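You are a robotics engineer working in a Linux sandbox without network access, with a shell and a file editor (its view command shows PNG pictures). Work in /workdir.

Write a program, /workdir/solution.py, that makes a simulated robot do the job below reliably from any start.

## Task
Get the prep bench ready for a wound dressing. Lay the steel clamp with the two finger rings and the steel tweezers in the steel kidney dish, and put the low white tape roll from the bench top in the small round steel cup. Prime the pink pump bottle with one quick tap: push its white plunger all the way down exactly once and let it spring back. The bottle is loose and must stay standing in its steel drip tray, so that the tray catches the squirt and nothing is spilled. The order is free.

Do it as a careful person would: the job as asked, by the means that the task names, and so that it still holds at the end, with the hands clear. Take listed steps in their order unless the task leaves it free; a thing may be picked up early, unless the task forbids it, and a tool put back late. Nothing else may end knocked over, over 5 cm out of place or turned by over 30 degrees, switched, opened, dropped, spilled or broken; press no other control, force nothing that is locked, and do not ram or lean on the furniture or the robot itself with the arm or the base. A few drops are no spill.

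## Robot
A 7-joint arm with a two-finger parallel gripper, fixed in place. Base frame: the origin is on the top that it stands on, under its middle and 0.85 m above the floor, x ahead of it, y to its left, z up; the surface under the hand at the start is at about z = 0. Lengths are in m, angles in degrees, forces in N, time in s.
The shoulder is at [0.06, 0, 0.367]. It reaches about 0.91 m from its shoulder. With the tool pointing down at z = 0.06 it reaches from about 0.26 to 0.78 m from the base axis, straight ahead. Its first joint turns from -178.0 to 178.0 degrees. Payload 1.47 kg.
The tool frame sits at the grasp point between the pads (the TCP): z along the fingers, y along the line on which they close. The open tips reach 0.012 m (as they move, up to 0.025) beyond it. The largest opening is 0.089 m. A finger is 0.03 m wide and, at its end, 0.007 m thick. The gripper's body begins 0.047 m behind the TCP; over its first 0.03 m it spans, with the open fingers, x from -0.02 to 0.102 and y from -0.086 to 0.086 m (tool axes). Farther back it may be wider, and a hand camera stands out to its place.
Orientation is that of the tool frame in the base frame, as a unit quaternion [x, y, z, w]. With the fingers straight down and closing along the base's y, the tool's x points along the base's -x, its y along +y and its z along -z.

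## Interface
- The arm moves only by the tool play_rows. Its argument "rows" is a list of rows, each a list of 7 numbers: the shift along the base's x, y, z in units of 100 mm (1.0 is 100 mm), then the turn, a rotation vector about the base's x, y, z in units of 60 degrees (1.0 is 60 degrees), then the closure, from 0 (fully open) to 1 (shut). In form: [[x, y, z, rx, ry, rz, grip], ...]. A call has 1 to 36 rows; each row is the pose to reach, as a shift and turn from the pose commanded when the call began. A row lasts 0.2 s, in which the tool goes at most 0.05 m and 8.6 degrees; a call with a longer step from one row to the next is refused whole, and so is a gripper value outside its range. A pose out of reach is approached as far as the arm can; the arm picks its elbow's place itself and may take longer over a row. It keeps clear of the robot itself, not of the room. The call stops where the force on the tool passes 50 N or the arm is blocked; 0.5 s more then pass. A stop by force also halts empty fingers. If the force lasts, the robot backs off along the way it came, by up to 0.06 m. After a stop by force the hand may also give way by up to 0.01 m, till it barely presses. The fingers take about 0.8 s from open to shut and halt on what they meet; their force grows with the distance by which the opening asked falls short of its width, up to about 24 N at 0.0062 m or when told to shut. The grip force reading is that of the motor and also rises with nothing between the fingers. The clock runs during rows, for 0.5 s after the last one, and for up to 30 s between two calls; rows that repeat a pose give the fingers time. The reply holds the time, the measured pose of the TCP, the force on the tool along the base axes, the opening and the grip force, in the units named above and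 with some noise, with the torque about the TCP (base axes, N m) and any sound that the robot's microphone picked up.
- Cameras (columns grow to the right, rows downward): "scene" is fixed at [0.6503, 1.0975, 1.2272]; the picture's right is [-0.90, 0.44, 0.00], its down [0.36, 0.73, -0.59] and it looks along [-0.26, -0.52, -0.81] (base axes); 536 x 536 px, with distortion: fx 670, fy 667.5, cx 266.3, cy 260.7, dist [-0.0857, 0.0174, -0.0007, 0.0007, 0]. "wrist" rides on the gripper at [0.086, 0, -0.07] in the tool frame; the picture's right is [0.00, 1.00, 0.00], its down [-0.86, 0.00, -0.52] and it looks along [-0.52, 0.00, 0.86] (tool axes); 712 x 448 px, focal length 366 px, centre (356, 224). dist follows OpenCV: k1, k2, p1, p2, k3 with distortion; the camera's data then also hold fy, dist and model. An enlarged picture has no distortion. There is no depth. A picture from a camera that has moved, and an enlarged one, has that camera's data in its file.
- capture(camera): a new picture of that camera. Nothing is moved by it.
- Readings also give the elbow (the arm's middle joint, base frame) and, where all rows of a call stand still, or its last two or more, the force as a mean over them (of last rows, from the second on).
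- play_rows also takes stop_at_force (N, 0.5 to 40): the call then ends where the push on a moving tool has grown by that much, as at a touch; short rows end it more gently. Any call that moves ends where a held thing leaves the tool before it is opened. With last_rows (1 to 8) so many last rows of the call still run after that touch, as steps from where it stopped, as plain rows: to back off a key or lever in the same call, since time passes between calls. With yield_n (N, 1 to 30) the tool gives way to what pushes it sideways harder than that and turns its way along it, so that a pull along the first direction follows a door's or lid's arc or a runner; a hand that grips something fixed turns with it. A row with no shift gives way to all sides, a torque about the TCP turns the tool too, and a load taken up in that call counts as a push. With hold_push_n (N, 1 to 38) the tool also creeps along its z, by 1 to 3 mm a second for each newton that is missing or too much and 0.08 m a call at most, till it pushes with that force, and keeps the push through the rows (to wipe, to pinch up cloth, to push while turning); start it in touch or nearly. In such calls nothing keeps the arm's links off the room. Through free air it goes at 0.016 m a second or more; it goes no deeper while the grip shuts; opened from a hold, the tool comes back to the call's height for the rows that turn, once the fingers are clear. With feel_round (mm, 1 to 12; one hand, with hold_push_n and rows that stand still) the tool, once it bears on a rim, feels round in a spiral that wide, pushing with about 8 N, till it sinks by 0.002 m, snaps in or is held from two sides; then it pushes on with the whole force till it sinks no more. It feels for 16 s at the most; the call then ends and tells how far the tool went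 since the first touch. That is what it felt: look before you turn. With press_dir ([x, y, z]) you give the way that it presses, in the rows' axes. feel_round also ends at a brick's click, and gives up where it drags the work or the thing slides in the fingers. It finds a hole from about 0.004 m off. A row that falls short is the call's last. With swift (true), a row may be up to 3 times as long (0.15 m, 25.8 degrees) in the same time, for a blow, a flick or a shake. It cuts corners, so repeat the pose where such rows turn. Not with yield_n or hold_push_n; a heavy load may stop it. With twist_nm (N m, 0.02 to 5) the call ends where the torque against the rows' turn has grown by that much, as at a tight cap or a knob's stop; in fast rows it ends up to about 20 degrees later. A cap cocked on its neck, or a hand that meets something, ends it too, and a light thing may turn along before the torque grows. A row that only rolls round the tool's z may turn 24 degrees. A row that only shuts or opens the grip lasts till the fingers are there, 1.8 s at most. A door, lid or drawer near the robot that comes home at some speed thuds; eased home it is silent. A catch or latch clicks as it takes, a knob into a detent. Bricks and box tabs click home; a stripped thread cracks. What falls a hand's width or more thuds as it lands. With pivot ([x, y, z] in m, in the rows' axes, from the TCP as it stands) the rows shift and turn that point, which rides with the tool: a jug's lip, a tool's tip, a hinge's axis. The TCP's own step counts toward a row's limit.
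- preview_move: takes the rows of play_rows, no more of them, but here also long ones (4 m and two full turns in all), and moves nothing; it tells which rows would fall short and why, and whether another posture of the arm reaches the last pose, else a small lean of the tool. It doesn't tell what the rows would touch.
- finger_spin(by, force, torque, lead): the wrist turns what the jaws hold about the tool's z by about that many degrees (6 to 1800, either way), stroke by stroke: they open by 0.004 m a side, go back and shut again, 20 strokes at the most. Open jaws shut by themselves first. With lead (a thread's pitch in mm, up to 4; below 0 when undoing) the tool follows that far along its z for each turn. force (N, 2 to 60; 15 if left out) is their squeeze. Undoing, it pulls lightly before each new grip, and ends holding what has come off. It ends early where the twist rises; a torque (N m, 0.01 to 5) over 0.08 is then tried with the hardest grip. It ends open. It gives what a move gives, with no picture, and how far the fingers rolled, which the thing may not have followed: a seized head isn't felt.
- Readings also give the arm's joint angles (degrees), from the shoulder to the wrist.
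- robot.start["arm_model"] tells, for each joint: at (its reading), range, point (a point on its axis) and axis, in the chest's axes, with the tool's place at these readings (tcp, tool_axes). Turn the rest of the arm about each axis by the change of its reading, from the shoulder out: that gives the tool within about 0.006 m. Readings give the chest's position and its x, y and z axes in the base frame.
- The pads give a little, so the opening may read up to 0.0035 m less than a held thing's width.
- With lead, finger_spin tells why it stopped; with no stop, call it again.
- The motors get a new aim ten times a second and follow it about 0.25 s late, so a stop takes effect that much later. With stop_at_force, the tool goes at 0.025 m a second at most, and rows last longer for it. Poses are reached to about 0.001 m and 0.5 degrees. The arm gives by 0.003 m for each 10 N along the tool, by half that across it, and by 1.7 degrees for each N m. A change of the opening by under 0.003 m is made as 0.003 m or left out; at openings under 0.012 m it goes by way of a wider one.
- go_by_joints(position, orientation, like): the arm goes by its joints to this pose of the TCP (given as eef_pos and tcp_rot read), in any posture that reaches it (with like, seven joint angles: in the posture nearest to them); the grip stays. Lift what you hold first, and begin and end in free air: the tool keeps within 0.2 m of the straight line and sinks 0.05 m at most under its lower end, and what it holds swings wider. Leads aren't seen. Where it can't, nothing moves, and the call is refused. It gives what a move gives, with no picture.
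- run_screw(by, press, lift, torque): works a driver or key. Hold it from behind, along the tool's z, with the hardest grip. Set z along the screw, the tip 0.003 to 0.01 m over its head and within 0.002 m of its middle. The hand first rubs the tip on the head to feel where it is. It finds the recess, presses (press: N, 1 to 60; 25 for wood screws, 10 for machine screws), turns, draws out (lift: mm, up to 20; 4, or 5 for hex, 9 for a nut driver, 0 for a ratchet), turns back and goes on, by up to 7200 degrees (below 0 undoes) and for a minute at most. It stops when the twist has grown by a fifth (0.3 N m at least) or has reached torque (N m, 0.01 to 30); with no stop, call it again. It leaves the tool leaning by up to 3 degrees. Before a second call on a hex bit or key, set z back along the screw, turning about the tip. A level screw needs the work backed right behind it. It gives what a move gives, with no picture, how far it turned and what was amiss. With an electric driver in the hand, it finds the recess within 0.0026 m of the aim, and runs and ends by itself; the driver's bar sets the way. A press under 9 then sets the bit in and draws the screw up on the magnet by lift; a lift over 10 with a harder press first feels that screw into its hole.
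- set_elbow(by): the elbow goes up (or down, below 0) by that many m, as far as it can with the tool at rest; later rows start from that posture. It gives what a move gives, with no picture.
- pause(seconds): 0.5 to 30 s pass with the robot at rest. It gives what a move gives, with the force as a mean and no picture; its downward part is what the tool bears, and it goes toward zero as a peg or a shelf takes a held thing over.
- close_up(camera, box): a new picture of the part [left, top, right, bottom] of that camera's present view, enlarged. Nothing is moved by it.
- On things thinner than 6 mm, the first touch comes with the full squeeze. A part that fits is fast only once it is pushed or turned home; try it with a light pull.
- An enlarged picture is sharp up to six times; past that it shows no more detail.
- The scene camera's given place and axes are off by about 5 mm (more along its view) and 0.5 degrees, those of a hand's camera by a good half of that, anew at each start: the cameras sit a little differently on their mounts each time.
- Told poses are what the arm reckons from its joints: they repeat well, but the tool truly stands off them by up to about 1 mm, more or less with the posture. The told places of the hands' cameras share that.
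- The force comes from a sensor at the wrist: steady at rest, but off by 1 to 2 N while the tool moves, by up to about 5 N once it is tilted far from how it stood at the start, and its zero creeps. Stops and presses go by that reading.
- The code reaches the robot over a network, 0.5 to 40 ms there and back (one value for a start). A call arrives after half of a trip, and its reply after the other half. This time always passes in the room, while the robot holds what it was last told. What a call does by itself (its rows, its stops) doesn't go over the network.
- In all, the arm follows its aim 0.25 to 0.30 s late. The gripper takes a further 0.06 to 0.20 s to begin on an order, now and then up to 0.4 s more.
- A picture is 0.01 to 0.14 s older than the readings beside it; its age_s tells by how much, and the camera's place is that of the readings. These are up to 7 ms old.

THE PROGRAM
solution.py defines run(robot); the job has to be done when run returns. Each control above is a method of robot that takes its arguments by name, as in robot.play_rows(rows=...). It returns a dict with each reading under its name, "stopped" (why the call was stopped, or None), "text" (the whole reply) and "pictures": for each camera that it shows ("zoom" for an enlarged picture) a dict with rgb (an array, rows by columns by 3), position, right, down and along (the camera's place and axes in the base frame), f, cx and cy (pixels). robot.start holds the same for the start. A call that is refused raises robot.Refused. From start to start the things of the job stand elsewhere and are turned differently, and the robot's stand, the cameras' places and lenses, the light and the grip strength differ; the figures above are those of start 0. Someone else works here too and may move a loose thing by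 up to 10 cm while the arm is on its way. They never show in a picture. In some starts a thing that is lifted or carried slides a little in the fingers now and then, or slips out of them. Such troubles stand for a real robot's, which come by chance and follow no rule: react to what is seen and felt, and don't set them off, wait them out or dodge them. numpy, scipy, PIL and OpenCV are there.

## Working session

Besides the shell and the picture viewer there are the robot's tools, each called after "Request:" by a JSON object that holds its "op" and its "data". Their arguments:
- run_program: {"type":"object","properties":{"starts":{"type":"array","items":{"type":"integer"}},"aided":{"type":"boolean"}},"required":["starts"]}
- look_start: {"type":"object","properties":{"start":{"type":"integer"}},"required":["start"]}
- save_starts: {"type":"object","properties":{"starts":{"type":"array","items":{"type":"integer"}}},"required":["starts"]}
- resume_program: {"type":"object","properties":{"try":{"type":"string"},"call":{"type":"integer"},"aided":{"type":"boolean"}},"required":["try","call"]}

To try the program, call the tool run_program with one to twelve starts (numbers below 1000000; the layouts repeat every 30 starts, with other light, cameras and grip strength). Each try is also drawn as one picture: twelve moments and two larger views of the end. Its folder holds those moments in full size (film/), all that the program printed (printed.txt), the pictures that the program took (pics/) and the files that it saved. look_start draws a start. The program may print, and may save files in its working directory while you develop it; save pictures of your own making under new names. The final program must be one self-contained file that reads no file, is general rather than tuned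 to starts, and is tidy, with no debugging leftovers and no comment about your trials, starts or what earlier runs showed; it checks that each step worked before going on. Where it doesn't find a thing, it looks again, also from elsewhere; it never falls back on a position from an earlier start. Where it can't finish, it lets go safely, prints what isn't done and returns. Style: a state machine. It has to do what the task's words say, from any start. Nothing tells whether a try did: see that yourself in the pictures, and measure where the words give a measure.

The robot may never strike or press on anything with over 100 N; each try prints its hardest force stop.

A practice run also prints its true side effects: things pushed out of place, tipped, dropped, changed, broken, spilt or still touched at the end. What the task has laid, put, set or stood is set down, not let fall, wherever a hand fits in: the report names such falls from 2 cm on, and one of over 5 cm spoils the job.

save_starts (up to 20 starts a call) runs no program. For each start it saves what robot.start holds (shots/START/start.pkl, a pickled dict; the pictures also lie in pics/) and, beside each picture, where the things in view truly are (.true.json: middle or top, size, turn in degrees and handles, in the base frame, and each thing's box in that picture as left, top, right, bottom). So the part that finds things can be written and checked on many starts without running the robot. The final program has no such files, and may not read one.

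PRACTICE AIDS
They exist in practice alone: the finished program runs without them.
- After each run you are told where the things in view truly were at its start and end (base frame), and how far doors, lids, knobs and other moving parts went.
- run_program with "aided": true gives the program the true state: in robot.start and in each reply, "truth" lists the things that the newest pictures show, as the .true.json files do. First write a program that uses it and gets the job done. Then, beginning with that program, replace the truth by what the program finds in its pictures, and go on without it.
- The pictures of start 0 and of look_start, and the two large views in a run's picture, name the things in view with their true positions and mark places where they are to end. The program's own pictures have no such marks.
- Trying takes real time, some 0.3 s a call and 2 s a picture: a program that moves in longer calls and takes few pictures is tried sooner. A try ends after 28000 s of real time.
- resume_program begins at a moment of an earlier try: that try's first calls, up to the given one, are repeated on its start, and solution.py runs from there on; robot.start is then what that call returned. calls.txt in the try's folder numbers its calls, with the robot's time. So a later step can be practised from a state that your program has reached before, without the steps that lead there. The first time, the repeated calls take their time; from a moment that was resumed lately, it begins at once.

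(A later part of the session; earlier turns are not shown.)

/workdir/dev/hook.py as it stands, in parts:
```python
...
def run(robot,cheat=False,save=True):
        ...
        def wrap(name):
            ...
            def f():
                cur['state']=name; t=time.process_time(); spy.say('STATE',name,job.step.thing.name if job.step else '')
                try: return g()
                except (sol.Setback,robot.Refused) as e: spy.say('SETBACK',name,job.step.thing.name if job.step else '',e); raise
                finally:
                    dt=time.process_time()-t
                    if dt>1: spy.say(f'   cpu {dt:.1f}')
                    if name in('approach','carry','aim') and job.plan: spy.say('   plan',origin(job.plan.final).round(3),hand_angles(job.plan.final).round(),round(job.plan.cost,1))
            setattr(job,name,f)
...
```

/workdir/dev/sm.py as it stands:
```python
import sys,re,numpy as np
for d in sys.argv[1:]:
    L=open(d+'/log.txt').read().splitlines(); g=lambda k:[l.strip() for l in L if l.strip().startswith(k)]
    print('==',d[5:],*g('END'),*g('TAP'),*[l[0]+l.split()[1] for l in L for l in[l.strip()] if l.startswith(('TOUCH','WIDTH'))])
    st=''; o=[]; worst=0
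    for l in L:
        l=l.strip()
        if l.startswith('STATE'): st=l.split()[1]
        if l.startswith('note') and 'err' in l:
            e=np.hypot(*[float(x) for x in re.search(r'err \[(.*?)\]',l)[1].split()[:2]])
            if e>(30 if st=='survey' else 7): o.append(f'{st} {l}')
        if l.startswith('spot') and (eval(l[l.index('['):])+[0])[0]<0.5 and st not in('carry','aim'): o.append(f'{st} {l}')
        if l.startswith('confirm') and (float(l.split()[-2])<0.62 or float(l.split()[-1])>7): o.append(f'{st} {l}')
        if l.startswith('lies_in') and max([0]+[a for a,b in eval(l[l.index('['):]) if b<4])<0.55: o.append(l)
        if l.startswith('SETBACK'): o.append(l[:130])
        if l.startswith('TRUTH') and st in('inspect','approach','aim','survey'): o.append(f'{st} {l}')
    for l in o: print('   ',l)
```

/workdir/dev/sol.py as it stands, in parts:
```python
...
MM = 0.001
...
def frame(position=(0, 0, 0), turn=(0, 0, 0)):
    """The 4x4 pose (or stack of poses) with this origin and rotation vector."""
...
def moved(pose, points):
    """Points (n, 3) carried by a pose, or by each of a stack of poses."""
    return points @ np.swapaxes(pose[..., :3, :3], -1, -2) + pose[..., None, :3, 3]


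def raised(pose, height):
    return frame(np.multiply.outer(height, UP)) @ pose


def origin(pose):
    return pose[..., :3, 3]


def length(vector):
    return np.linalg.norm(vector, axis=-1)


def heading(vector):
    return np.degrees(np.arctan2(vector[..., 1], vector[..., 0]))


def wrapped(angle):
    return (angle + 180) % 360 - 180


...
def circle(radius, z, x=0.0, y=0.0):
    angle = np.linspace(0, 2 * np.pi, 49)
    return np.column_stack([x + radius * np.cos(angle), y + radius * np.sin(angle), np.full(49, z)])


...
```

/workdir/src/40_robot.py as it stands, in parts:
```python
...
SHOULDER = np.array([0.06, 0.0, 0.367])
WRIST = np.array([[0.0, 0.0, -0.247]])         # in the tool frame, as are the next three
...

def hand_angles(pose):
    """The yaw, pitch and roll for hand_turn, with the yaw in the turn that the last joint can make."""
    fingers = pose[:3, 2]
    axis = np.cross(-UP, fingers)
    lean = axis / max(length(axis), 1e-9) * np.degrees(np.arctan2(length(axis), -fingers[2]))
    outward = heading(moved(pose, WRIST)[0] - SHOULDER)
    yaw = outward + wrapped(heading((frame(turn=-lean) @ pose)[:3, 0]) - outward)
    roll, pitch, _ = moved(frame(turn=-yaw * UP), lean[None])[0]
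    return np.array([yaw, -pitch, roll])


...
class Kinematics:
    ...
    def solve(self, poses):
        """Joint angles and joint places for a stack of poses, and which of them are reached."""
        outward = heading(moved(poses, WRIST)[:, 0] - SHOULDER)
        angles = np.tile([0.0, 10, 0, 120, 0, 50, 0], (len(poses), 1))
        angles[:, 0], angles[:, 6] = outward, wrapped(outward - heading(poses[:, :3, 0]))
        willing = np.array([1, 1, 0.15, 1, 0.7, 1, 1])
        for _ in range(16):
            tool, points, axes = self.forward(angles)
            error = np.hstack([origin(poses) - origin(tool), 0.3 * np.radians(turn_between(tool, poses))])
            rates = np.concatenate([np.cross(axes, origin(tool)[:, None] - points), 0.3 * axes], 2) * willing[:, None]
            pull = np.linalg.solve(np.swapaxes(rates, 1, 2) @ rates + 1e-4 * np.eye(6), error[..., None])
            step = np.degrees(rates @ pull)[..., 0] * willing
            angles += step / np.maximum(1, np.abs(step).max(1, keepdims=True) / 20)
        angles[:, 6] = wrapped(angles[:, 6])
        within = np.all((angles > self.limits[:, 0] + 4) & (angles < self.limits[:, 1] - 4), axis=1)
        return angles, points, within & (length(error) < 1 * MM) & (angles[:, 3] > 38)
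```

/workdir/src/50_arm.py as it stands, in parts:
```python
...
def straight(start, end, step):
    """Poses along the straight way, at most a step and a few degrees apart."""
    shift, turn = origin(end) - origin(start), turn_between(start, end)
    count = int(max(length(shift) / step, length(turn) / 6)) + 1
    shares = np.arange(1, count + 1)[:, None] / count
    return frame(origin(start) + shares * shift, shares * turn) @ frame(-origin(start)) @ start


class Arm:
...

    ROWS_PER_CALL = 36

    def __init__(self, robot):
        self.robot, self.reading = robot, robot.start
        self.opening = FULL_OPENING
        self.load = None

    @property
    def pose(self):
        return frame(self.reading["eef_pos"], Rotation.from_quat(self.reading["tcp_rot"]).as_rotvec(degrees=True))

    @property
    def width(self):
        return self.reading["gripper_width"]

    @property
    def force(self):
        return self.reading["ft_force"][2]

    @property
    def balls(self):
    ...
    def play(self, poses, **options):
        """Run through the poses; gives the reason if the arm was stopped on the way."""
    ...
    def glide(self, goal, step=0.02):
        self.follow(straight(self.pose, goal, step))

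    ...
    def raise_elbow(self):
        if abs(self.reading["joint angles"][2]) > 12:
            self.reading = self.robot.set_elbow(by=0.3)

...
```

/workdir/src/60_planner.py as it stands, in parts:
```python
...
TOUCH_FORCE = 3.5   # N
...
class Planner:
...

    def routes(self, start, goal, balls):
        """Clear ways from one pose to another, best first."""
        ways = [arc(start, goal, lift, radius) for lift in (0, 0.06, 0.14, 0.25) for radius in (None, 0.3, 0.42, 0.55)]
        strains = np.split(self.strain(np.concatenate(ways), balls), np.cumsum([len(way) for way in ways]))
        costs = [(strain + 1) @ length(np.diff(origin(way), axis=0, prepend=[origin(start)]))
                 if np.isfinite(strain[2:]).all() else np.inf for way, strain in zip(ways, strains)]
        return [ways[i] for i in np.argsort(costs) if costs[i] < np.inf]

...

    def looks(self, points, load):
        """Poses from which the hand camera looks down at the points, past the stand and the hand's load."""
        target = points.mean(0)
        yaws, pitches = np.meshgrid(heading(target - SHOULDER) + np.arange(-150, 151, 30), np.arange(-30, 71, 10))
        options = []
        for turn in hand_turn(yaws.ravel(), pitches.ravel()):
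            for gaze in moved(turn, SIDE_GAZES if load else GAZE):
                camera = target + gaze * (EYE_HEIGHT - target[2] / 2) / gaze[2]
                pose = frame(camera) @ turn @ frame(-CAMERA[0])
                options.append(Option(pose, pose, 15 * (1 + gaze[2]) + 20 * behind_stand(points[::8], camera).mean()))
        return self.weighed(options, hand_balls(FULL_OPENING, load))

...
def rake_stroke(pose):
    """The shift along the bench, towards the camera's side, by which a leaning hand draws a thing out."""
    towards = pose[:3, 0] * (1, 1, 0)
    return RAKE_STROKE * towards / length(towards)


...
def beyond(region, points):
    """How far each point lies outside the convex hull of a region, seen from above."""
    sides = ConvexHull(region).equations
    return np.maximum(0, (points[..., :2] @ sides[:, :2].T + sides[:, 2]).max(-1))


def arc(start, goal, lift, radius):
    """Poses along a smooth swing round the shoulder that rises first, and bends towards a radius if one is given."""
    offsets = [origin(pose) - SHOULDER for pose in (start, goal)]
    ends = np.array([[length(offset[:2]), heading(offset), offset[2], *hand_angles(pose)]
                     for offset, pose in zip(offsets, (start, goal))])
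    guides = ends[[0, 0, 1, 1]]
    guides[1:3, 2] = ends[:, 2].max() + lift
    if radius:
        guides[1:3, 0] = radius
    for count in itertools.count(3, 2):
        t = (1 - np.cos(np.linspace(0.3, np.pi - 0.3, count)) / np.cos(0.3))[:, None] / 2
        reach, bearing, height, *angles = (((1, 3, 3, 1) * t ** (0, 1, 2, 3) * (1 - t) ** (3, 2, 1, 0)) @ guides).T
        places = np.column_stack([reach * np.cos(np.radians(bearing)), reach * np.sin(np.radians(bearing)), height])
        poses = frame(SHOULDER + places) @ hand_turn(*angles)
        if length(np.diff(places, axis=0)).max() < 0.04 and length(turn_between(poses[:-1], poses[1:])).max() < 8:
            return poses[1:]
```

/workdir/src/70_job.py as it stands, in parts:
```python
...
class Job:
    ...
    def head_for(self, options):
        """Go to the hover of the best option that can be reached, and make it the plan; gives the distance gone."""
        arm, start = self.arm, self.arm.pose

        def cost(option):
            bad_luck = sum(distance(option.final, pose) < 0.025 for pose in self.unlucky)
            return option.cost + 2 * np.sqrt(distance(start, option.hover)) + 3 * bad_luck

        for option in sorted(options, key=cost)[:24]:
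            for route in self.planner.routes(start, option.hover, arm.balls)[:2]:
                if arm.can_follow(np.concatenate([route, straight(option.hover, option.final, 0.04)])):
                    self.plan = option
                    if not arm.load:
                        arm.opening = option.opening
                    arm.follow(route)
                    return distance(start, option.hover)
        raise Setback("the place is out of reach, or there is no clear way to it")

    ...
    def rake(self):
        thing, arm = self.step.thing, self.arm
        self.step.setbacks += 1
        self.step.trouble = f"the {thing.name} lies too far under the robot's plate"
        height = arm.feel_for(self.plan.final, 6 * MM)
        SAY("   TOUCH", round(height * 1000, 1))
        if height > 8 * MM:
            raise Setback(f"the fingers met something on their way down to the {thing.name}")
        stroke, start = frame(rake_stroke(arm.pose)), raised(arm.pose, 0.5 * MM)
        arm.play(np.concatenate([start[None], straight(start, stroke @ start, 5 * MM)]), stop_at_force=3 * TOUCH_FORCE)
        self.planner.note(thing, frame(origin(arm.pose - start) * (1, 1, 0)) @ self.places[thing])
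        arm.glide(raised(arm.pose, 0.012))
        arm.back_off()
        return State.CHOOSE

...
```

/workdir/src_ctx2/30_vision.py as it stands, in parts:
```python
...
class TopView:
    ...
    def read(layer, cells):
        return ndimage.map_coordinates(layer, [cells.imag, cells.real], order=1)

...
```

```bash
cd /workdir && python3 - <<'E'
p='/workdir/src/40_robot.py'; s=open(p).read()
s=s.replace('''def hand_angles(pose):
    """The yaw, pitch and roll for hand_turn, with the yaw in the turn that the last joint can make."""''','''def hand_angles(pose, last_joint):
    """The yaw, pitch and roll for hand_turn, with the yaw wound up the way that the last joint is."""''')
s=s.replace('''    outward = heading(moved(pose, WRIST)[0] - SHOULDER)
    yaw = outward + wrapped(heading((frame(turn=-lean) @ pose)[:3, 0]) - outward)
''','''    about = heading(moved(pose, WRIST)[0] - SHOULDER) - np.clip(last_joint, -60, 60)
    yaw = about + wrapped(heading((frame(turn=-lean) @ pose)[:3, 0]) - about)
''')
s=s.replace('''        within = np.all((angles > self.limits[:, 0] + 4) & (angles < self.limits[:, 1] - 4), axis=1)
        return angles, points, within & ''','''        within = (angles > self.limits[:, 0] + 4) & (angles < self.limits[:, 1] - 4)
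        return angles, points, within[:, :6].all(1) & ''')
open(p,'w').write(s)
p='/workdir/src/60_planner.py'; s=open(p).read()
a=s.index('    def routes('); b=s.index('    def looks(')
s=s[:a]+'''    def routes(self, arm, goal):
        """Clear ways from where the arm is to a pose, best first.  A way may begin in a tight place."""
        ends = np.array([polar(arm.pose, arm.joints[6]), polar(goal, self.kinematics.solve(goal[None])[0][0, 6])])
        ways = [arc(ends, lift, radius) for lift in (0, 0.06, 0.14, 0.25) for radius in (None, 0.3, 0.42, 0.55)]
        strains = np.split(self.strain(np.concatenate(ways), arm.balls), np.cumsum([len(way) for way in ways]))
        costs = []
        for way, strain in zip(ways, strains):
            strain[:np.isfinite(strain).argmax()] = 200
            costs.append((strain + 1) @ (length(np.diff(origin(way), axis=0, prepend=[origin(arm.pose)])) + MM))
        return [ways[i] for i in np.argsort(costs) if costs[i] < np.inf]

    def vantage(self, number):
        """One of a series of patches of the bench to search: by the stand, amid the known things, and round them."""
        middle = np.append(self.open_sky[length(self.open_sky) > 0.21].mean(0), 0)
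        around = middle + circle(0.15, 0)[[0, 24, 12, 36]]
        spots = [middle, 0.17 * middle / length(middle), *around[beyond(self.open_sky, around) == 0]]
        return spots[number % len(spots)] + circle(0.05, 0)

'''+s[b:]
a=s.index('def arc(')
b=s.index('    guides = ends[')
s=s[:a]+'''def polar(pose, last_joint):
    """A pose as its distance, bearing and height from the shoulder, and the hand's yaw, pitch and roll."""
    offset = origin(pose) - SHOULDER
    return [length(offset[:2]), heading(offset), offset[2], *hand_angles(pose, last_joint)]


def arc(ends, lift, radius):
    """Poses along a smooth swing between two polar poses that rises first, and bends towards a radius if given."""
'''+s[b:]
s=s.replace('by the stand, amid the known things, and round them','amid the known things, by the stand, and round about')
open(p,'w').write(s)
p='/workdir/src/50_arm.py'; s=open(p).read()
s=s.replace('''    @property
    def width(self):''','''    @property
    def joints(self):
        return self.reading["joint angles"]

    @property
    def width(self):''').replace('abs(self.reading["joint angles"][2])','abs(self.joints[2])')
open(p,'w').write(s)
p='/workdir/src/70_job.py'; s=open(p).read()
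s=s.replace("self.planner.routes(start, option.hover, arm.balls)","self.planner.routes(arm, option.hover)")
a=s.index('        stroke, start = frame(rake_stroke'); b=s.index('        arm.glide(raised(arm.pose, 0.012))')
s=s[:a]+'''        stroke = straight(arm.pose, frame(rake_stroke(arm.pose)) @ arm.pose, 3 * MM)
        arm.play(stroke, hold_push_n=TOUCH_FORCE, press_dir=[0, 0, -1])
'''+s[b:]
open(p,'w').write(s)
E
sed -i 's/hand_angles(job.plan.final)/hand_angles(job.plan.final,0)/' dev/hook.py; sed -i "s/and st in('inspect','approach','aim','survey'): o/and st in('inspect','approach','aim','survey') and float(l.split(']')[1].split()[-1])<.03: o/; s/    for l in o: print/    for l in dict.fromkeys(o): print/" dev/sm.py; sh dev/build.sh; python3 dev/fake.py 2 12 | cut -c1-200; grep -n -i -m3 "stop_at_force" runs/015_start16/calls.txt | cut -c1-120
```

```text
2 grasps 3 t=148 Done: lay the tweezers in the kidney dish.|Done: lay the clamp in the kidney dish.|Done: put the white tape roll in the steel cup.|Done: prime the pump bottle.
12 grasps 3 t=148 Done: lay the tweezers in the kidney dish.|Done: lay the clamp in the kidney dish.|Done: put the white tape roll in the steel cup.|Done: prime the pump bottle.
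```

Request:
{"op": "run_program", "data": {"starts": [16,42], "aided": true}}

```text
start 16: the program ran to its end; ended at 331 s after 240 calls; force stops 0; side effects: none; picture: runs/016_start16/film.png
truly, at the start (base frame, m): artery clamp middle [0.112, 0.151, 0.003], turned 113.0 degrees; steel kidney dish middle [0.351, 0.555, 0.019], turned -104.0 degrees; dressing forceps middle [0.341, 0.289, 0.004], turned 107.0 degrees; white surgical tape middle [0.215, 0.334, 0.013], turned -55.0 degrees; steel gallipot middle [0.208, 0.443, 0.021], turned 57.0 degrees; skin antiseptic pump head middle [0.587, 0.531, 0.188], slid to -0.0 (shut 0.0, open 0.018)
truly, at the end (base frame, m): artery clamp middle [0.365, 0.564, 0.013], turned 69.0 degrees; steel kidney dish middle [0.351, 0.556, 0.019], turned -104.0 degrees; dressing forceps middle [0.348, 0.559, 0.007], turned 75.0 degrees; white surgical tape middle [0.208, 0.443, 0.017], turned -42.0 degrees; steel gallipot middle [0.207, 0.443, 0.021], turned 57.0 degrees; skin antiseptic pump head middle [0.587, 0.531, 0.188], slid to -0.0 (shut 0.0, open 0.018); dosing pump start key middle [0.127, 0.715, 0.14], slid to -0.0 (shut 0.0, open 0.004); specimen pot cap middle [0.452, 0.707, 0.063], turned 45.0 degrees; specimen pot middle [0.452, 0.707, 0.033], turned 45.0 degrees; skin antiseptic pump middle [0.601, 0.545, 0.082], turned -45.0 degrees; saline tank lid middle [0.022, 0.747, 0.323], turned to -0.0 degrees (shut 0.0, open 105.0); beige surgical tape middle [0.488, 0.333, 0.013], turned -45.0 degrees; steel instrument tray middle [0.58, 0.523, 0.012], turned 45.0 degrees; saline dosing pump middle [0.096, 0.679, 0.16], turned 45.0 degrees; one percent lidocaine vial middle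 [0.099, 0.325, 0.03], turned 55.0 degrees; used syringe middle [0.439, 0.807, 0.011], turned 52.0 degrees
truly, parts that move: skin antiseptic pump head slides from 0 (shut) to 18 (open) mm: -0 at the start, -0 to 18 on the way, -0 at the end; dosing pump start key slides from 0 (shut) to 4 (open) mm: -0 at the start, -0 to -0 on the way, -0 at the end; dermatoscope button slides from 0 (shut) to 4 (open) mm: -0 at the start, -0 to -0 on the way, -0 at the end; saline tank lid turns from 0 (shut) to 105 (open) degrees: -0 at the start, -0 to -0 on the way, -0 at the end; vortex speed dial turns from 0 (shut) to 200 (open) degrees: 0 at the start, 0 to 0 on the way, 0 at the end; top dressing drawer slides from 0 (shut) to 400 (open) mm: 0 at the start, 0 to 0 on the way, 0 at the end; top drug drawer slides from 0 (shut) to 400 (open) mm: 0 at the start, 0 to 0 on the way, 0 at the end; vortex mixer switch turns from -7 (shut) to 7 (open) degrees: -7 at the start, -7 to -7 on the way, -7 at the end
Done: lay the tweezers in the kidney dish.
Done: lay the clamp in the kidney dish.
Done: put the white tape roll in the steel cup.
Done: prime the pump bottle.

start 42: the program ran to its end; ended at 337 s after 245 calls; force stops 0; side effects: none; picture: runs/016_start42/film.png
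truly, at the start (base frame, m): artery clamp middle [0.212, -0.051, 0.003], turned 169.0 degrees; steel kidney dish middle [0.6, -0.313, 0.019], turned 121.0 degrees; dressing forceps middle [0.329, -0.315, 0.004], turned -104.0 degrees; white surgical tape middle [0.228, -0.28, 0.013], turned -21.0 degrees; steel gallipot middle [0.479, -0.151, 0.021], turned 20.0 degrees; skin antiseptic pump head middle [0.566, -0.552, 0.188], slid to -0.0 (shut 0.0, open 0.018); saline tank lid middle [0.782, 0.013, 0.323], turned to -0.0 degrees (shut 0.0, open 105.0); vortex mixer switch middle [0.444, 0.093, 0.046], turned to -7.0 degrees (shut -7.0, open 7.0); vortex speed dial middle [0.479, 0.052, 0.046], turned to 0.0 degrees (shut 0.0, open 200.0); two percent lidocaine vial middle [0.346, 0.021, 0.03], turned -55.0 degrees; vortex mixer middle [0.52, 0.124, 0.062], turned -45.0 degrees; analyser run key middle [0.343, 0.209, 0.055], slid to -0.0 (shut 0.0, open 0.004)
truly, at the end (base frame, m): artery clamp middle [0.601, -0.315, 0.013], turned 130.0 degrees; steel kidney dish middle [0.615, -0.321, 0.019], turned 125.0 degrees; dressing forceps middle [0.618, -0.319, 0.007], turned 124.0 degrees; white surgical tape middle [0.479, -0.151, 0.017], turned 13.0 degrees; steel gallipot middle [0.479, -0.151, 0.021], turned 20.0 degrees; skin antiseptic pump head middle [0.566, -0.552, 0.188], slid to -0.0 (shut 0.0, open 0.018); dosing pump start key middle [0.75, -0.091, 0.14], slid to -0.0 (shut 0.0, open 0.004); specimen pot cap middle [0.743, -0.417, 0.063], turned -45.0 degrees; specimen pot middle [0.743, -0.417, 0.033], turned -45.0 degrees; saline tank lid middle [0.782, 0.013, 0.323], turned to -0.0 degrees (shut 0.0, open 105.0); skin antiseptic pump middle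 [0.58, -0.566, 0.082], turned -135.0 degrees; steel instrument tray middle [0.559, -0.544, 0.012], turned -45.0 degrees; saline dosing pump middle [0.715, -0.06, 0.16], turned -45.0 degrees; beige surgical tape middle [0.368, -0.452, 0.013], turned -135.0 degrees; used syringe middle [0.842, -0.404, 0.011], turned -38.0 degrees; label printer lid middle [0.941, -0.218, 0.103], turned to -0.0 degrees (shut 0.0, open 100.0)
truly, parts that move: skin antiseptic pump head slides from 0 (shut) to 18 (open) mm: -0 at the start, -0 to 17.7 on the way, -0 at the end; saline tank lid turns from 0 (shut) to 105 (open) degrees: -0 at the start, -0 to -0 on the way, -0 at the end; vortex mixer switch turns from -7 (shut) to 7 (open) degrees: -7 at the start, -7 to -7 on the way, -7 at the end; vortex speed dial turns from 0 (shut) to 200 (open) degrees: 0 at the start, 0 to 0 on the way, 0 at the end; analyser run key slides from 0 (shut) to 4 (open) mm: -0 at the start, -0 to -0 on the way, -0 at the end; dosing pump start key slides from 0 (shut) to 4 (open) mm: -0 at the start, -0 to -0 on the way, -0 at the end; dermatoscope button slides from 0 (shut) to 4 (open) mm: -0 at the start, -0 to -0 on the way, -0 at the end; label printer lid turns from 0 (shut) to 100 (open) degrees: -0 at the start, -0 to -0 on the way, -0 at the end
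Done: lay the tweezers in the kidney dish.
Done: lay the clamp in the kidney dish.
Done: put the white tape roll in the steel cup.
Done: prime the pump bottle.
```

```bash
cd /workdir && python3 dev/sm.py runs/016_*; grep -h -A5 "STATE rake" runs/016_*/log.txt | cut -c1-150; grep "TRUTH artery" runs/016_start16/log.txt | head -3
```

```text
== 016_start16 END 330.9 cpu 155 TAP [  0.1  -1.  -19.7] 26.8 0 T-0.2 W0.0148 T0.9 T5.8 T5.7 T-inf W0.0449 T-inf T0.3 W0.0219 T9.4
    inspect TRUTH artery clamp [0.112, 0.151, 0.003] -> [0.17, 0.156, 0.003] 114.0 0
    SETBACK approach clamp the hand could not be lined up with the clamp
    inspect TRUTH artery clamp [0.17, 0.156, 0.003] -> [0.207, 0.175, 0.003] 115.0 0
== 016_start42 END 336.6 cpu 180 TAP [  0.1   0.1 -18.2] 27.9 2 T0.4 W0.0147 T1.3 T0.1 W0.0157 T8.7 T8.8 T13.0 T-inf W0.0445 T-inf T-1.1 W0.0227 T7.6
    set_down confirm kidney dish 0.42 0.5 25.4
    SETBACK set_down clamp the kidney dish has been moved
    inspect spot kidney dish [(0.46)]
    set_down confirm kidney dish 0.42 0.51 15.6
    set_down confirm kidney dish 0.43 0.5 14.9
    put_aside note clamp [ 0.429 -0.264  0.   ] 120 err [-182.8   71.6   -3. ] -180 view 31
    inspect TRUTH artery clamp [0.612, -0.336, 0.018] -> [0.427, -0.262, 0.003] 120.0 0
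    aim confirm pump bottle 0.31 0.8 7.2
STATE rake clamp
  play_rows n=25 t=103.5 p=[0.1414, 0.099, 0.034] F=[0.6, -0.7, 2.4] w=0.0 q=[32, 24, -2, 159, 29, 40, -3] stopped in row 19: the force on the tool ch
   TOUCH 5.8
  play_rows n=24 t=108.8 p=[0.2108, 0.1038, 0.0336] F=[-1.5, 0.3, 5.2] w=0.0 q=[30, 28, -6, 148, 21, 48, -2]  
  play_rows n=1 t=109.6 p=[0.2108, 0.1033, 0.0452] F=[-0.2, 0.1, -0.1] w=0.0 q=[30, 26, -7, 148, 20, 50, -1]  
  play_rows n=3 t=110.7 p=[0.2517, 0.1067, 0.0895] F=[-0.1, -0.3, 0.3] w=0.0 q=[30, 20, -9, 143, 16, 61, 2]  
--
STATE rake clamp
  play_rows n=25 t=185.2 p=[0.1926, 0.104, 0.0345] F=[0.6, -0.2, 2.1] w=0.0 q=[136, -46, -123, 156, -58, 52, 50] stopped in row 19: the force on the t
   TOUCH 5.7
  play_rows n=24 t=190.6 p=[0.257, 0.1328, 0.0345] F=[-0.2, -0.5, 1.1] w=0.0 q=[142, -51, -122, 143, -53, 58, 46]  
  play_rows n=1 t=191.3 p=[0.2569, 0.1326, 0.0461] F=[-0.2, -0.1, 0.4] w=0.0 q=[140, -50, -120, 144, -52, 59, 45]  
  play_rows n=3 t=192.5 p=[0.2845, 0.1455, 0.0988] F=[0.0, -0.4, 0.6] w=0.0 q=[136, -46, -110, 141, -43, 67, 41]  
   TRUTH artery clamp [0.112, 0.151, 0.003] -> [0.17, 0.156, 0.003] 114.0 0
   TRUTH artery clamp [0.17, 0.156, 0.003] -> [0.207, 0.175, 0.003] 115.0 0
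   TRUTH artery clamp [0.207, 0.175, 0.003] -> [0.365, 0.566, 0.08] 69.0 0
```

```bash
cd /workdir; ls; wc -l src/*.py; cat src/70_job.py
```

```text
dev
pics
runs
shots
solution.py
src
src_ctx2
start0
   89 src/10_head.py
  114 src/20_shapes.py
  214 src/30_vision.py
   32 src/35_stereo.py
  104 src/40_robot.py
  153 src/50_arm.py
   53 src/55_grips.py
  196 src/60_planner.py
  316 src/70_job.py
 1271 total
# ---------------------------------------------------------------- the job

BENCH_TILES = np.array(list(itertools.product(np.arange(-0.3, 1, 0.3), np.arange(-0.9, 1, 0.3), [0])))
MAX_SETBACKS = 6
EMPTY = 1.5 * MM  # fingers that shut closer than this hold nothing


class State(Enum):
    SURVEY = auto()      # find things anywhere, in both cameras
    CHOOSE = auto()      # pick the step to work on
    SEARCH = auto()      # move the hand camera to a new place for another survey
    INSPECT = auto()     # measure the step's things, and what stands round them, from above
    APPROACH = auto()
    RAKE = auto()        # draw a thing out from under the robot's plate
    GRASP = auto()
    CARRY = auto()
    SET_DOWN = auto()
    CHECK = auto()       # see that the thing lies in its goal
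    AIM = auto()
    TAP = auto()
    CHECK_PUMP = auto()  # see that the bottle stands as before
    RECOVER = auto()
    PUT_ASIDE = auto()   # set a thing that can't be brought to its goal down on the bench
    FINISH = auto()
    END = auto()


@dataclass
class Step:
    """A part of the job.  It is done once it has passed a check, and checked again when all else is done."""
    words: str
    thing: Shape
    goal: Shape = None
    next_state: State = State.INSPECT
    checks: int = 0
    setbacks: int = 0
    trouble: str = "its turn did not come"


class Job:
    """The state machine.  Each state has a method of its name, which gives the next state or raises a Setback."""

    def __init__(self, robot):
        self.robot, self.arm, self.planner = robot, Arm(robot), Planner(robot.start)
        self.places = self.planner.places
        self.steps = [Step("lay the tweezers in the kidney dish", TWEEZERS, DISH),
                      Step("lay the clamp in the kidney dish", CLAMP, DISH),
                      Step("put the white tape roll in the steel cup", TAPE, CUP),
                      Step("prime the pump bottle", PUMP)]
        self.step = self.steps[0]
        self.wanted = [PUMP, DISH, CUP, TAPE, CLAMP, TWEEZERS]
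        self.refuted = {shape: [] for shape in self.wanted}  # poses at which a thing was looked for in vain
        self.unlucky = []                                    # poses of the hand that led to a setback
        self.plan = Option(self.arm.pose, self.arm.pose, 0)
        self.searches = 0
        self.pump_before_tap = None

    def run(self):
        state = State.SURVEY
        while state is not State.END:
            try:
                state = getattr(self, state.name.lower())()
            except (Setback, self.robot.Refused) as setback:
                self.step.setbacks += 1
                self.step.trouble = str(setback)
                self.unlucky.append(self.plan.final)
                state = State.FINISH if self.step.setbacks > MAX_SETBACKS + 2 else State.RECOVER

    # Seeing

    def sightings(self, view, shape, feet, radius, count=8):
        """Good sightings, best first.  The long edges of other things can pass for the tweezers, so those are left out."""
        lookalikes = [moved(pose, other.body[other.body[:, 2] < 0.05]) for other, pose in self.places.items()
                      if shape is TWEEZERS and other is not TWEEZERS]
        return [sighting for sighting in find(view, shape, feet, radius, count) if sighting.score > shape.good
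                and not any(overlaps(view, moved(sighting.pose, shape.body), points) for points in lookalikes)]

    def spot(self, view, shape):
        """Bring a thing's place up to date from a view; tells whether it is seen at or near that place."""
        found = self.sightings(view, shape, origin(self.places[shape]), 0.16)
        SAY("   spot", shape.name, [round(s.score, 2) for s in found[:3]])
        pose = refine(view, shape.outline(), found[0].pose).pose if found else confirm(view, shape, self.places[shape])
        if pose is not None:
            self.planner.note(shape, pose)
        return pose is not None

    def look_at(self, shape):
        """Find a thing from above, and give the view; if it isn't there, its place is forgotten."""
        self.arm.raise_elbow()
        self.head_for(self.planner.looks(moved(self.places[shape], shape.points), self.arm.load))
        view = self.arm.picture()
        if not self.spot(view, shape):
            self.refuted[shape].append(self.places.pop(shape))
            raise Setback(f"the {shape.name} is not where it was thought to be")
        return view

    def make_sure_of(self, shape):
        if confirm(self.arm.picture(), shape, self.places[shape]) is None:
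            raise Setback(f"the {shape.name} has been moved")

    # Moving

    def head_for(self, options):
        """Go to the hover of the best option that can be reached, and make it the plan; gives the distance gone."""
        arm, start = self.arm, self.arm.pose

        def cost(option):
            bad_luck = sum(distance(option.final, pose) < 0.025 for pose in self.unlucky)
            return option.cost + 2 * np.sqrt(distance(start, option.hover)) + 3 * bad_luck

        for option in sorted(options, key=cost)[:24]:
            for route in self.planner.routes(arm, option.hover)[:2]:
                if arm.can_follow(np.concatenate([route, straight(option.hover, option.final, 0.04)])):
                    self.plan = option
                    if not arm.load:
                        arm.opening = option.opening
                    arm.follow(route)
                    return distance(start, option.hover)
        raise Setback("the place is out of reach, or there is no clear way to it")

    def line_up(self, shape, options):
        """Hover by a thing, and correct the hand's pose by what its camera shows until little is left to correct."""
        self.head_for(options())
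        for _ in range(4):
            if not self.spot(self.arm.picture(), shape):
                raise Setback(f"the {shape.name} has been moved")
            if self.head_for(options()) < 0.02:
                return
        raise Setback(f"the hand could not be lined up with the {shape.name}")

    def let_go(self):
        arm = self.arm
        arm.play(raised(arm.pose, 1.5 * MM)[None])
        arm.set_opening(max(arm.width, arm.load.width) + RELEASE)
        arm.load = None
        arm.glide(raised(arm.pose, HOVER), 0.015)

    def note_load_below(self):
        held = self.arm.pose @ self.arm.load.seat
        self.planner.note(self.arm.load.shape, frame(origin(held) * (1, 1, 0), heading(held[:3, 0]) * UP))

    # The states

    def survey(self):
        views = [self.arm.panorama("wrist", 2), self.arm.panorama("scene", 3)]
        for shape in self.wanted:
            if shape not in self.places:
                sightings = [self.sightings(view, shape, BENCH_TILES, 0.22, 16) for view in views]
                SAY("   survey", shape.name, [[round(s.score, 2) for s in found[:3]] for found in sightings])
                if (pose := likeliest(sightings, self.refuted[shape])) is not None:
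                    self.planner.note(shape, pose)
        return State.CHOOSE

    def choose(self):
        load = self.arm.load
        if load and (load.setbacks > 2 or self.step.setbacks >= MAX_SETBACKS):
            return State.PUT_ASIDE
        if not load:
            open_steps = [step for step in self.steps if step.checks < 2 and step.setbacks < MAX_SETBACKS]
            if not open_steps:
                return State.FINISH
            self.step = min(open_steps, key=lambda step: (step.checks, step.setbacks // 3))
        step = self.step
        needs_thing = not step.goal or (step.next_state is State.INSPECT and not load)
        self.wanted = [step.goal] * bool(step.goal) + [step.thing] * needs_thing
        return step.next_state if all(shape in self.places for shape in self.wanted) else State.SEARCH

    def search(self):
        missing = next(shape for shape in self.wanted if shape not in self.places)
        self.step.setbacks += 1
        self.step.trouble = f"the {missing.name} is nowhere to be seen"
        self.head_for(self.planner.looks(self.planner.vantage(self.searches), self.arm.load))
        self.searches += 1
        return State.SURVEY

    def inspect(self):
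        for shape in self.wanted:
            views = [self.look_at(shape)]
            target = origin(self.places[shape])
            for turn in (135, -135):
                aside = frame(turn=(heading(target - SHOULDER) + turn) * UP)[:3, 0] * 0.03
                self.arm.glide(frame(aside) @ self.plan.final, 0.045)
                views.append(self.arm.picture())
            self.planner.note_clutter(standing_points(views), target)
        return State.CARRY if self.arm.load else State.APPROACH if self.step.goal else State.AIM

    def approach(self):
        thing = self.step.thing
        self.line_up(thing, lambda: self.planner.grasps(thing, self.step.goal) + self.planner.rakes(thing))
        return State.GRASP if self.plan.load else State.RAKE

    def rake(self):
        thing, arm = self.step.thing, self.arm
        self.step.setbacks += 1
        self.step.trouble = f"the {thing.name} lies too far under the robot's plate"
        height = arm.feel_for(self.plan.final, 6 * MM)
        SAY("   TOUCH", round(height * 1000, 1))
        if height > 8 * MM:
            raise Setback(f"the fingers met something on their way down to the {thing.name}")
        stroke = straight(arm.pose, frame(rake_stroke(arm.pose)) @ arm.pose, 3 * MM)
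        arm.play(stroke, hold_push_n=TOUCH_FORCE, press_dir=[0, 0, -1])
        arm.glide(raised(arm.pose, 0.012))
        arm.back_off()
        return State.CHOOSE

    def grasp(self):
        thing, arm, plan = self.step.thing, self.arm, self.plan
        height = arm.feel_for(plan.final, 0 if thing is TAPE else 6 * MM)
        SAY("   TOUCH", round(height * 1000, 1))
        if height > 3 * MM:
            raise Setback(f"the fingers met something on their way down to the {thing.name}")
        if thing is not TAPE:
            arm.glide(raised(arm.pose, 1.8 * MM))
        arm.set_opening(0)
        SAY("   WIDTH", arm.width)
        if arm.width < EMPTY or abs(arm.width - plan.load.width) > 9 * MM:
            arm.set_opening(min(arm.width + RELEASE, plan.opening))
            raise Setback(f"the fingers did not get hold of the {thing.name}")
        arm.load = replace(plan.load, width=arm.width)
        del self.places[thing]
        arm.glide(plan.hover, 0.015)
        return State.CARRY

    def carry(self):
        def landings():
            return self.planner.landings(self.arm.load, self.step.goal)

        if not landings():
            self.step.trouble = f"the hand can't bring it into the {self.step.goal.name}"
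            return State.PUT_ASIDE
        self.line_up(self.step.goal, landings)
        return State.SET_DOWN

    def set_down(self):
        goal = self.step.goal
        overrun, too_early = (1 * MM, 8 * MM) if goal is CUP else (8 * MM, 25 * MM)
        height = self.arm.feel_for(self.plan.final, overrun)
        SAY("   TOUCH", round(height * 1000, 1))
        if height > too_early:
            raise Setback(f"the {self.step.thing.name} did not go down into the {goal.name}")
        self.make_sure_of(goal)
        self.step.next_state = State.CHECK
        self.let_go()
        return State.CHECK

    def check(self):
        step = self.step
        view = self.look_at(step.goal)
        if not lies_in(view, step.thing, step.goal, self.places[step.goal]):
            strays = self.sightings(view, step.thing, origin(self.places[step.goal]), 0.2)
            if strays:
                self.planner.note(step.thing, strays[0].pose)
            if strays or not step.checks:  # once seen in its goal, a thing may since have been covered by another
                step.next_state, step.checks = State.INSPECT, 0
                raise Setback(f"the {step.thing.name} is not seen in the {step.goal.name}")
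        self.places.pop(step.thing, None)
        step.checks += 1
        return State.CHOOSE

    def aim(self):
        self.line_up(PUMP, self.planner.taps)
        self.arm.glide(raised(self.plan.final, 4 * MM))
        self.make_sure_of(PUMP)
        return State.TAP

    def tap(self):
        self.pump_before_tap = self.places[PUMP]
        self.step.next_state = State.CHECK_PUMP  # the plunger is not pushed again, unless it was missed altogether
        if self.arm.tap(self.plan.final, PLUNGER_TRAVEL + 1 * MM) < 1.5:
            self.step.next_state = State.INSPECT
            raise Setback("the fingers missed the plunger")
        self.arm.glide(self.plan.hover)
        return State.CHECK_PUMP

    def check_pump(self):
        self.look_at(PUMP)
        if length(origin(self.places[PUMP] - self.pump_before_tap)) > 0.03:
            raise Setback("the bottle has shifted from its place in the tray")
        self.step.checks += 1
        return State.CHOOSE

    def recover(self):
        arm, step = self.arm, self.step
        if arm.load:
            arm.load.setbacks += 1
            arm.set_opening(0)
            if arm.width < EMPTY:
                self.note_load_below()
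                arm.load = None
                if step.goal in self.places and length(origin(self.places[step.thing] - self.places[step.goal])) < 0.1:
                    step.next_state = State.CHECK
        if origin(arm.pose)[2] < 0.27:
            arm.back_off()
        return State.CHOOSE

    def put_aside(self):
        arm = self.arm
        self.step.setbacks += 1
        try:
            self.head_for(self.planner.detours(arm.load, origin(arm.pose)))
        except Setback:
            if arm.width < EMPTY:
                raise
        arm.feel_for(raised(arm.pose, -origin(arm.pose @ arm.load.seat)[2]), 8 * MM)
        self.note_load_below()
        self.let_go()
        return State.CHOOSE

    def finish(self):
        for step in self.steps:
            print(f"Done: {step.words}." if step.checks else f"NOT done: {step.words}; {step.trouble}.")
        return State.END


def run(robot):
    Job(robot).run()
```

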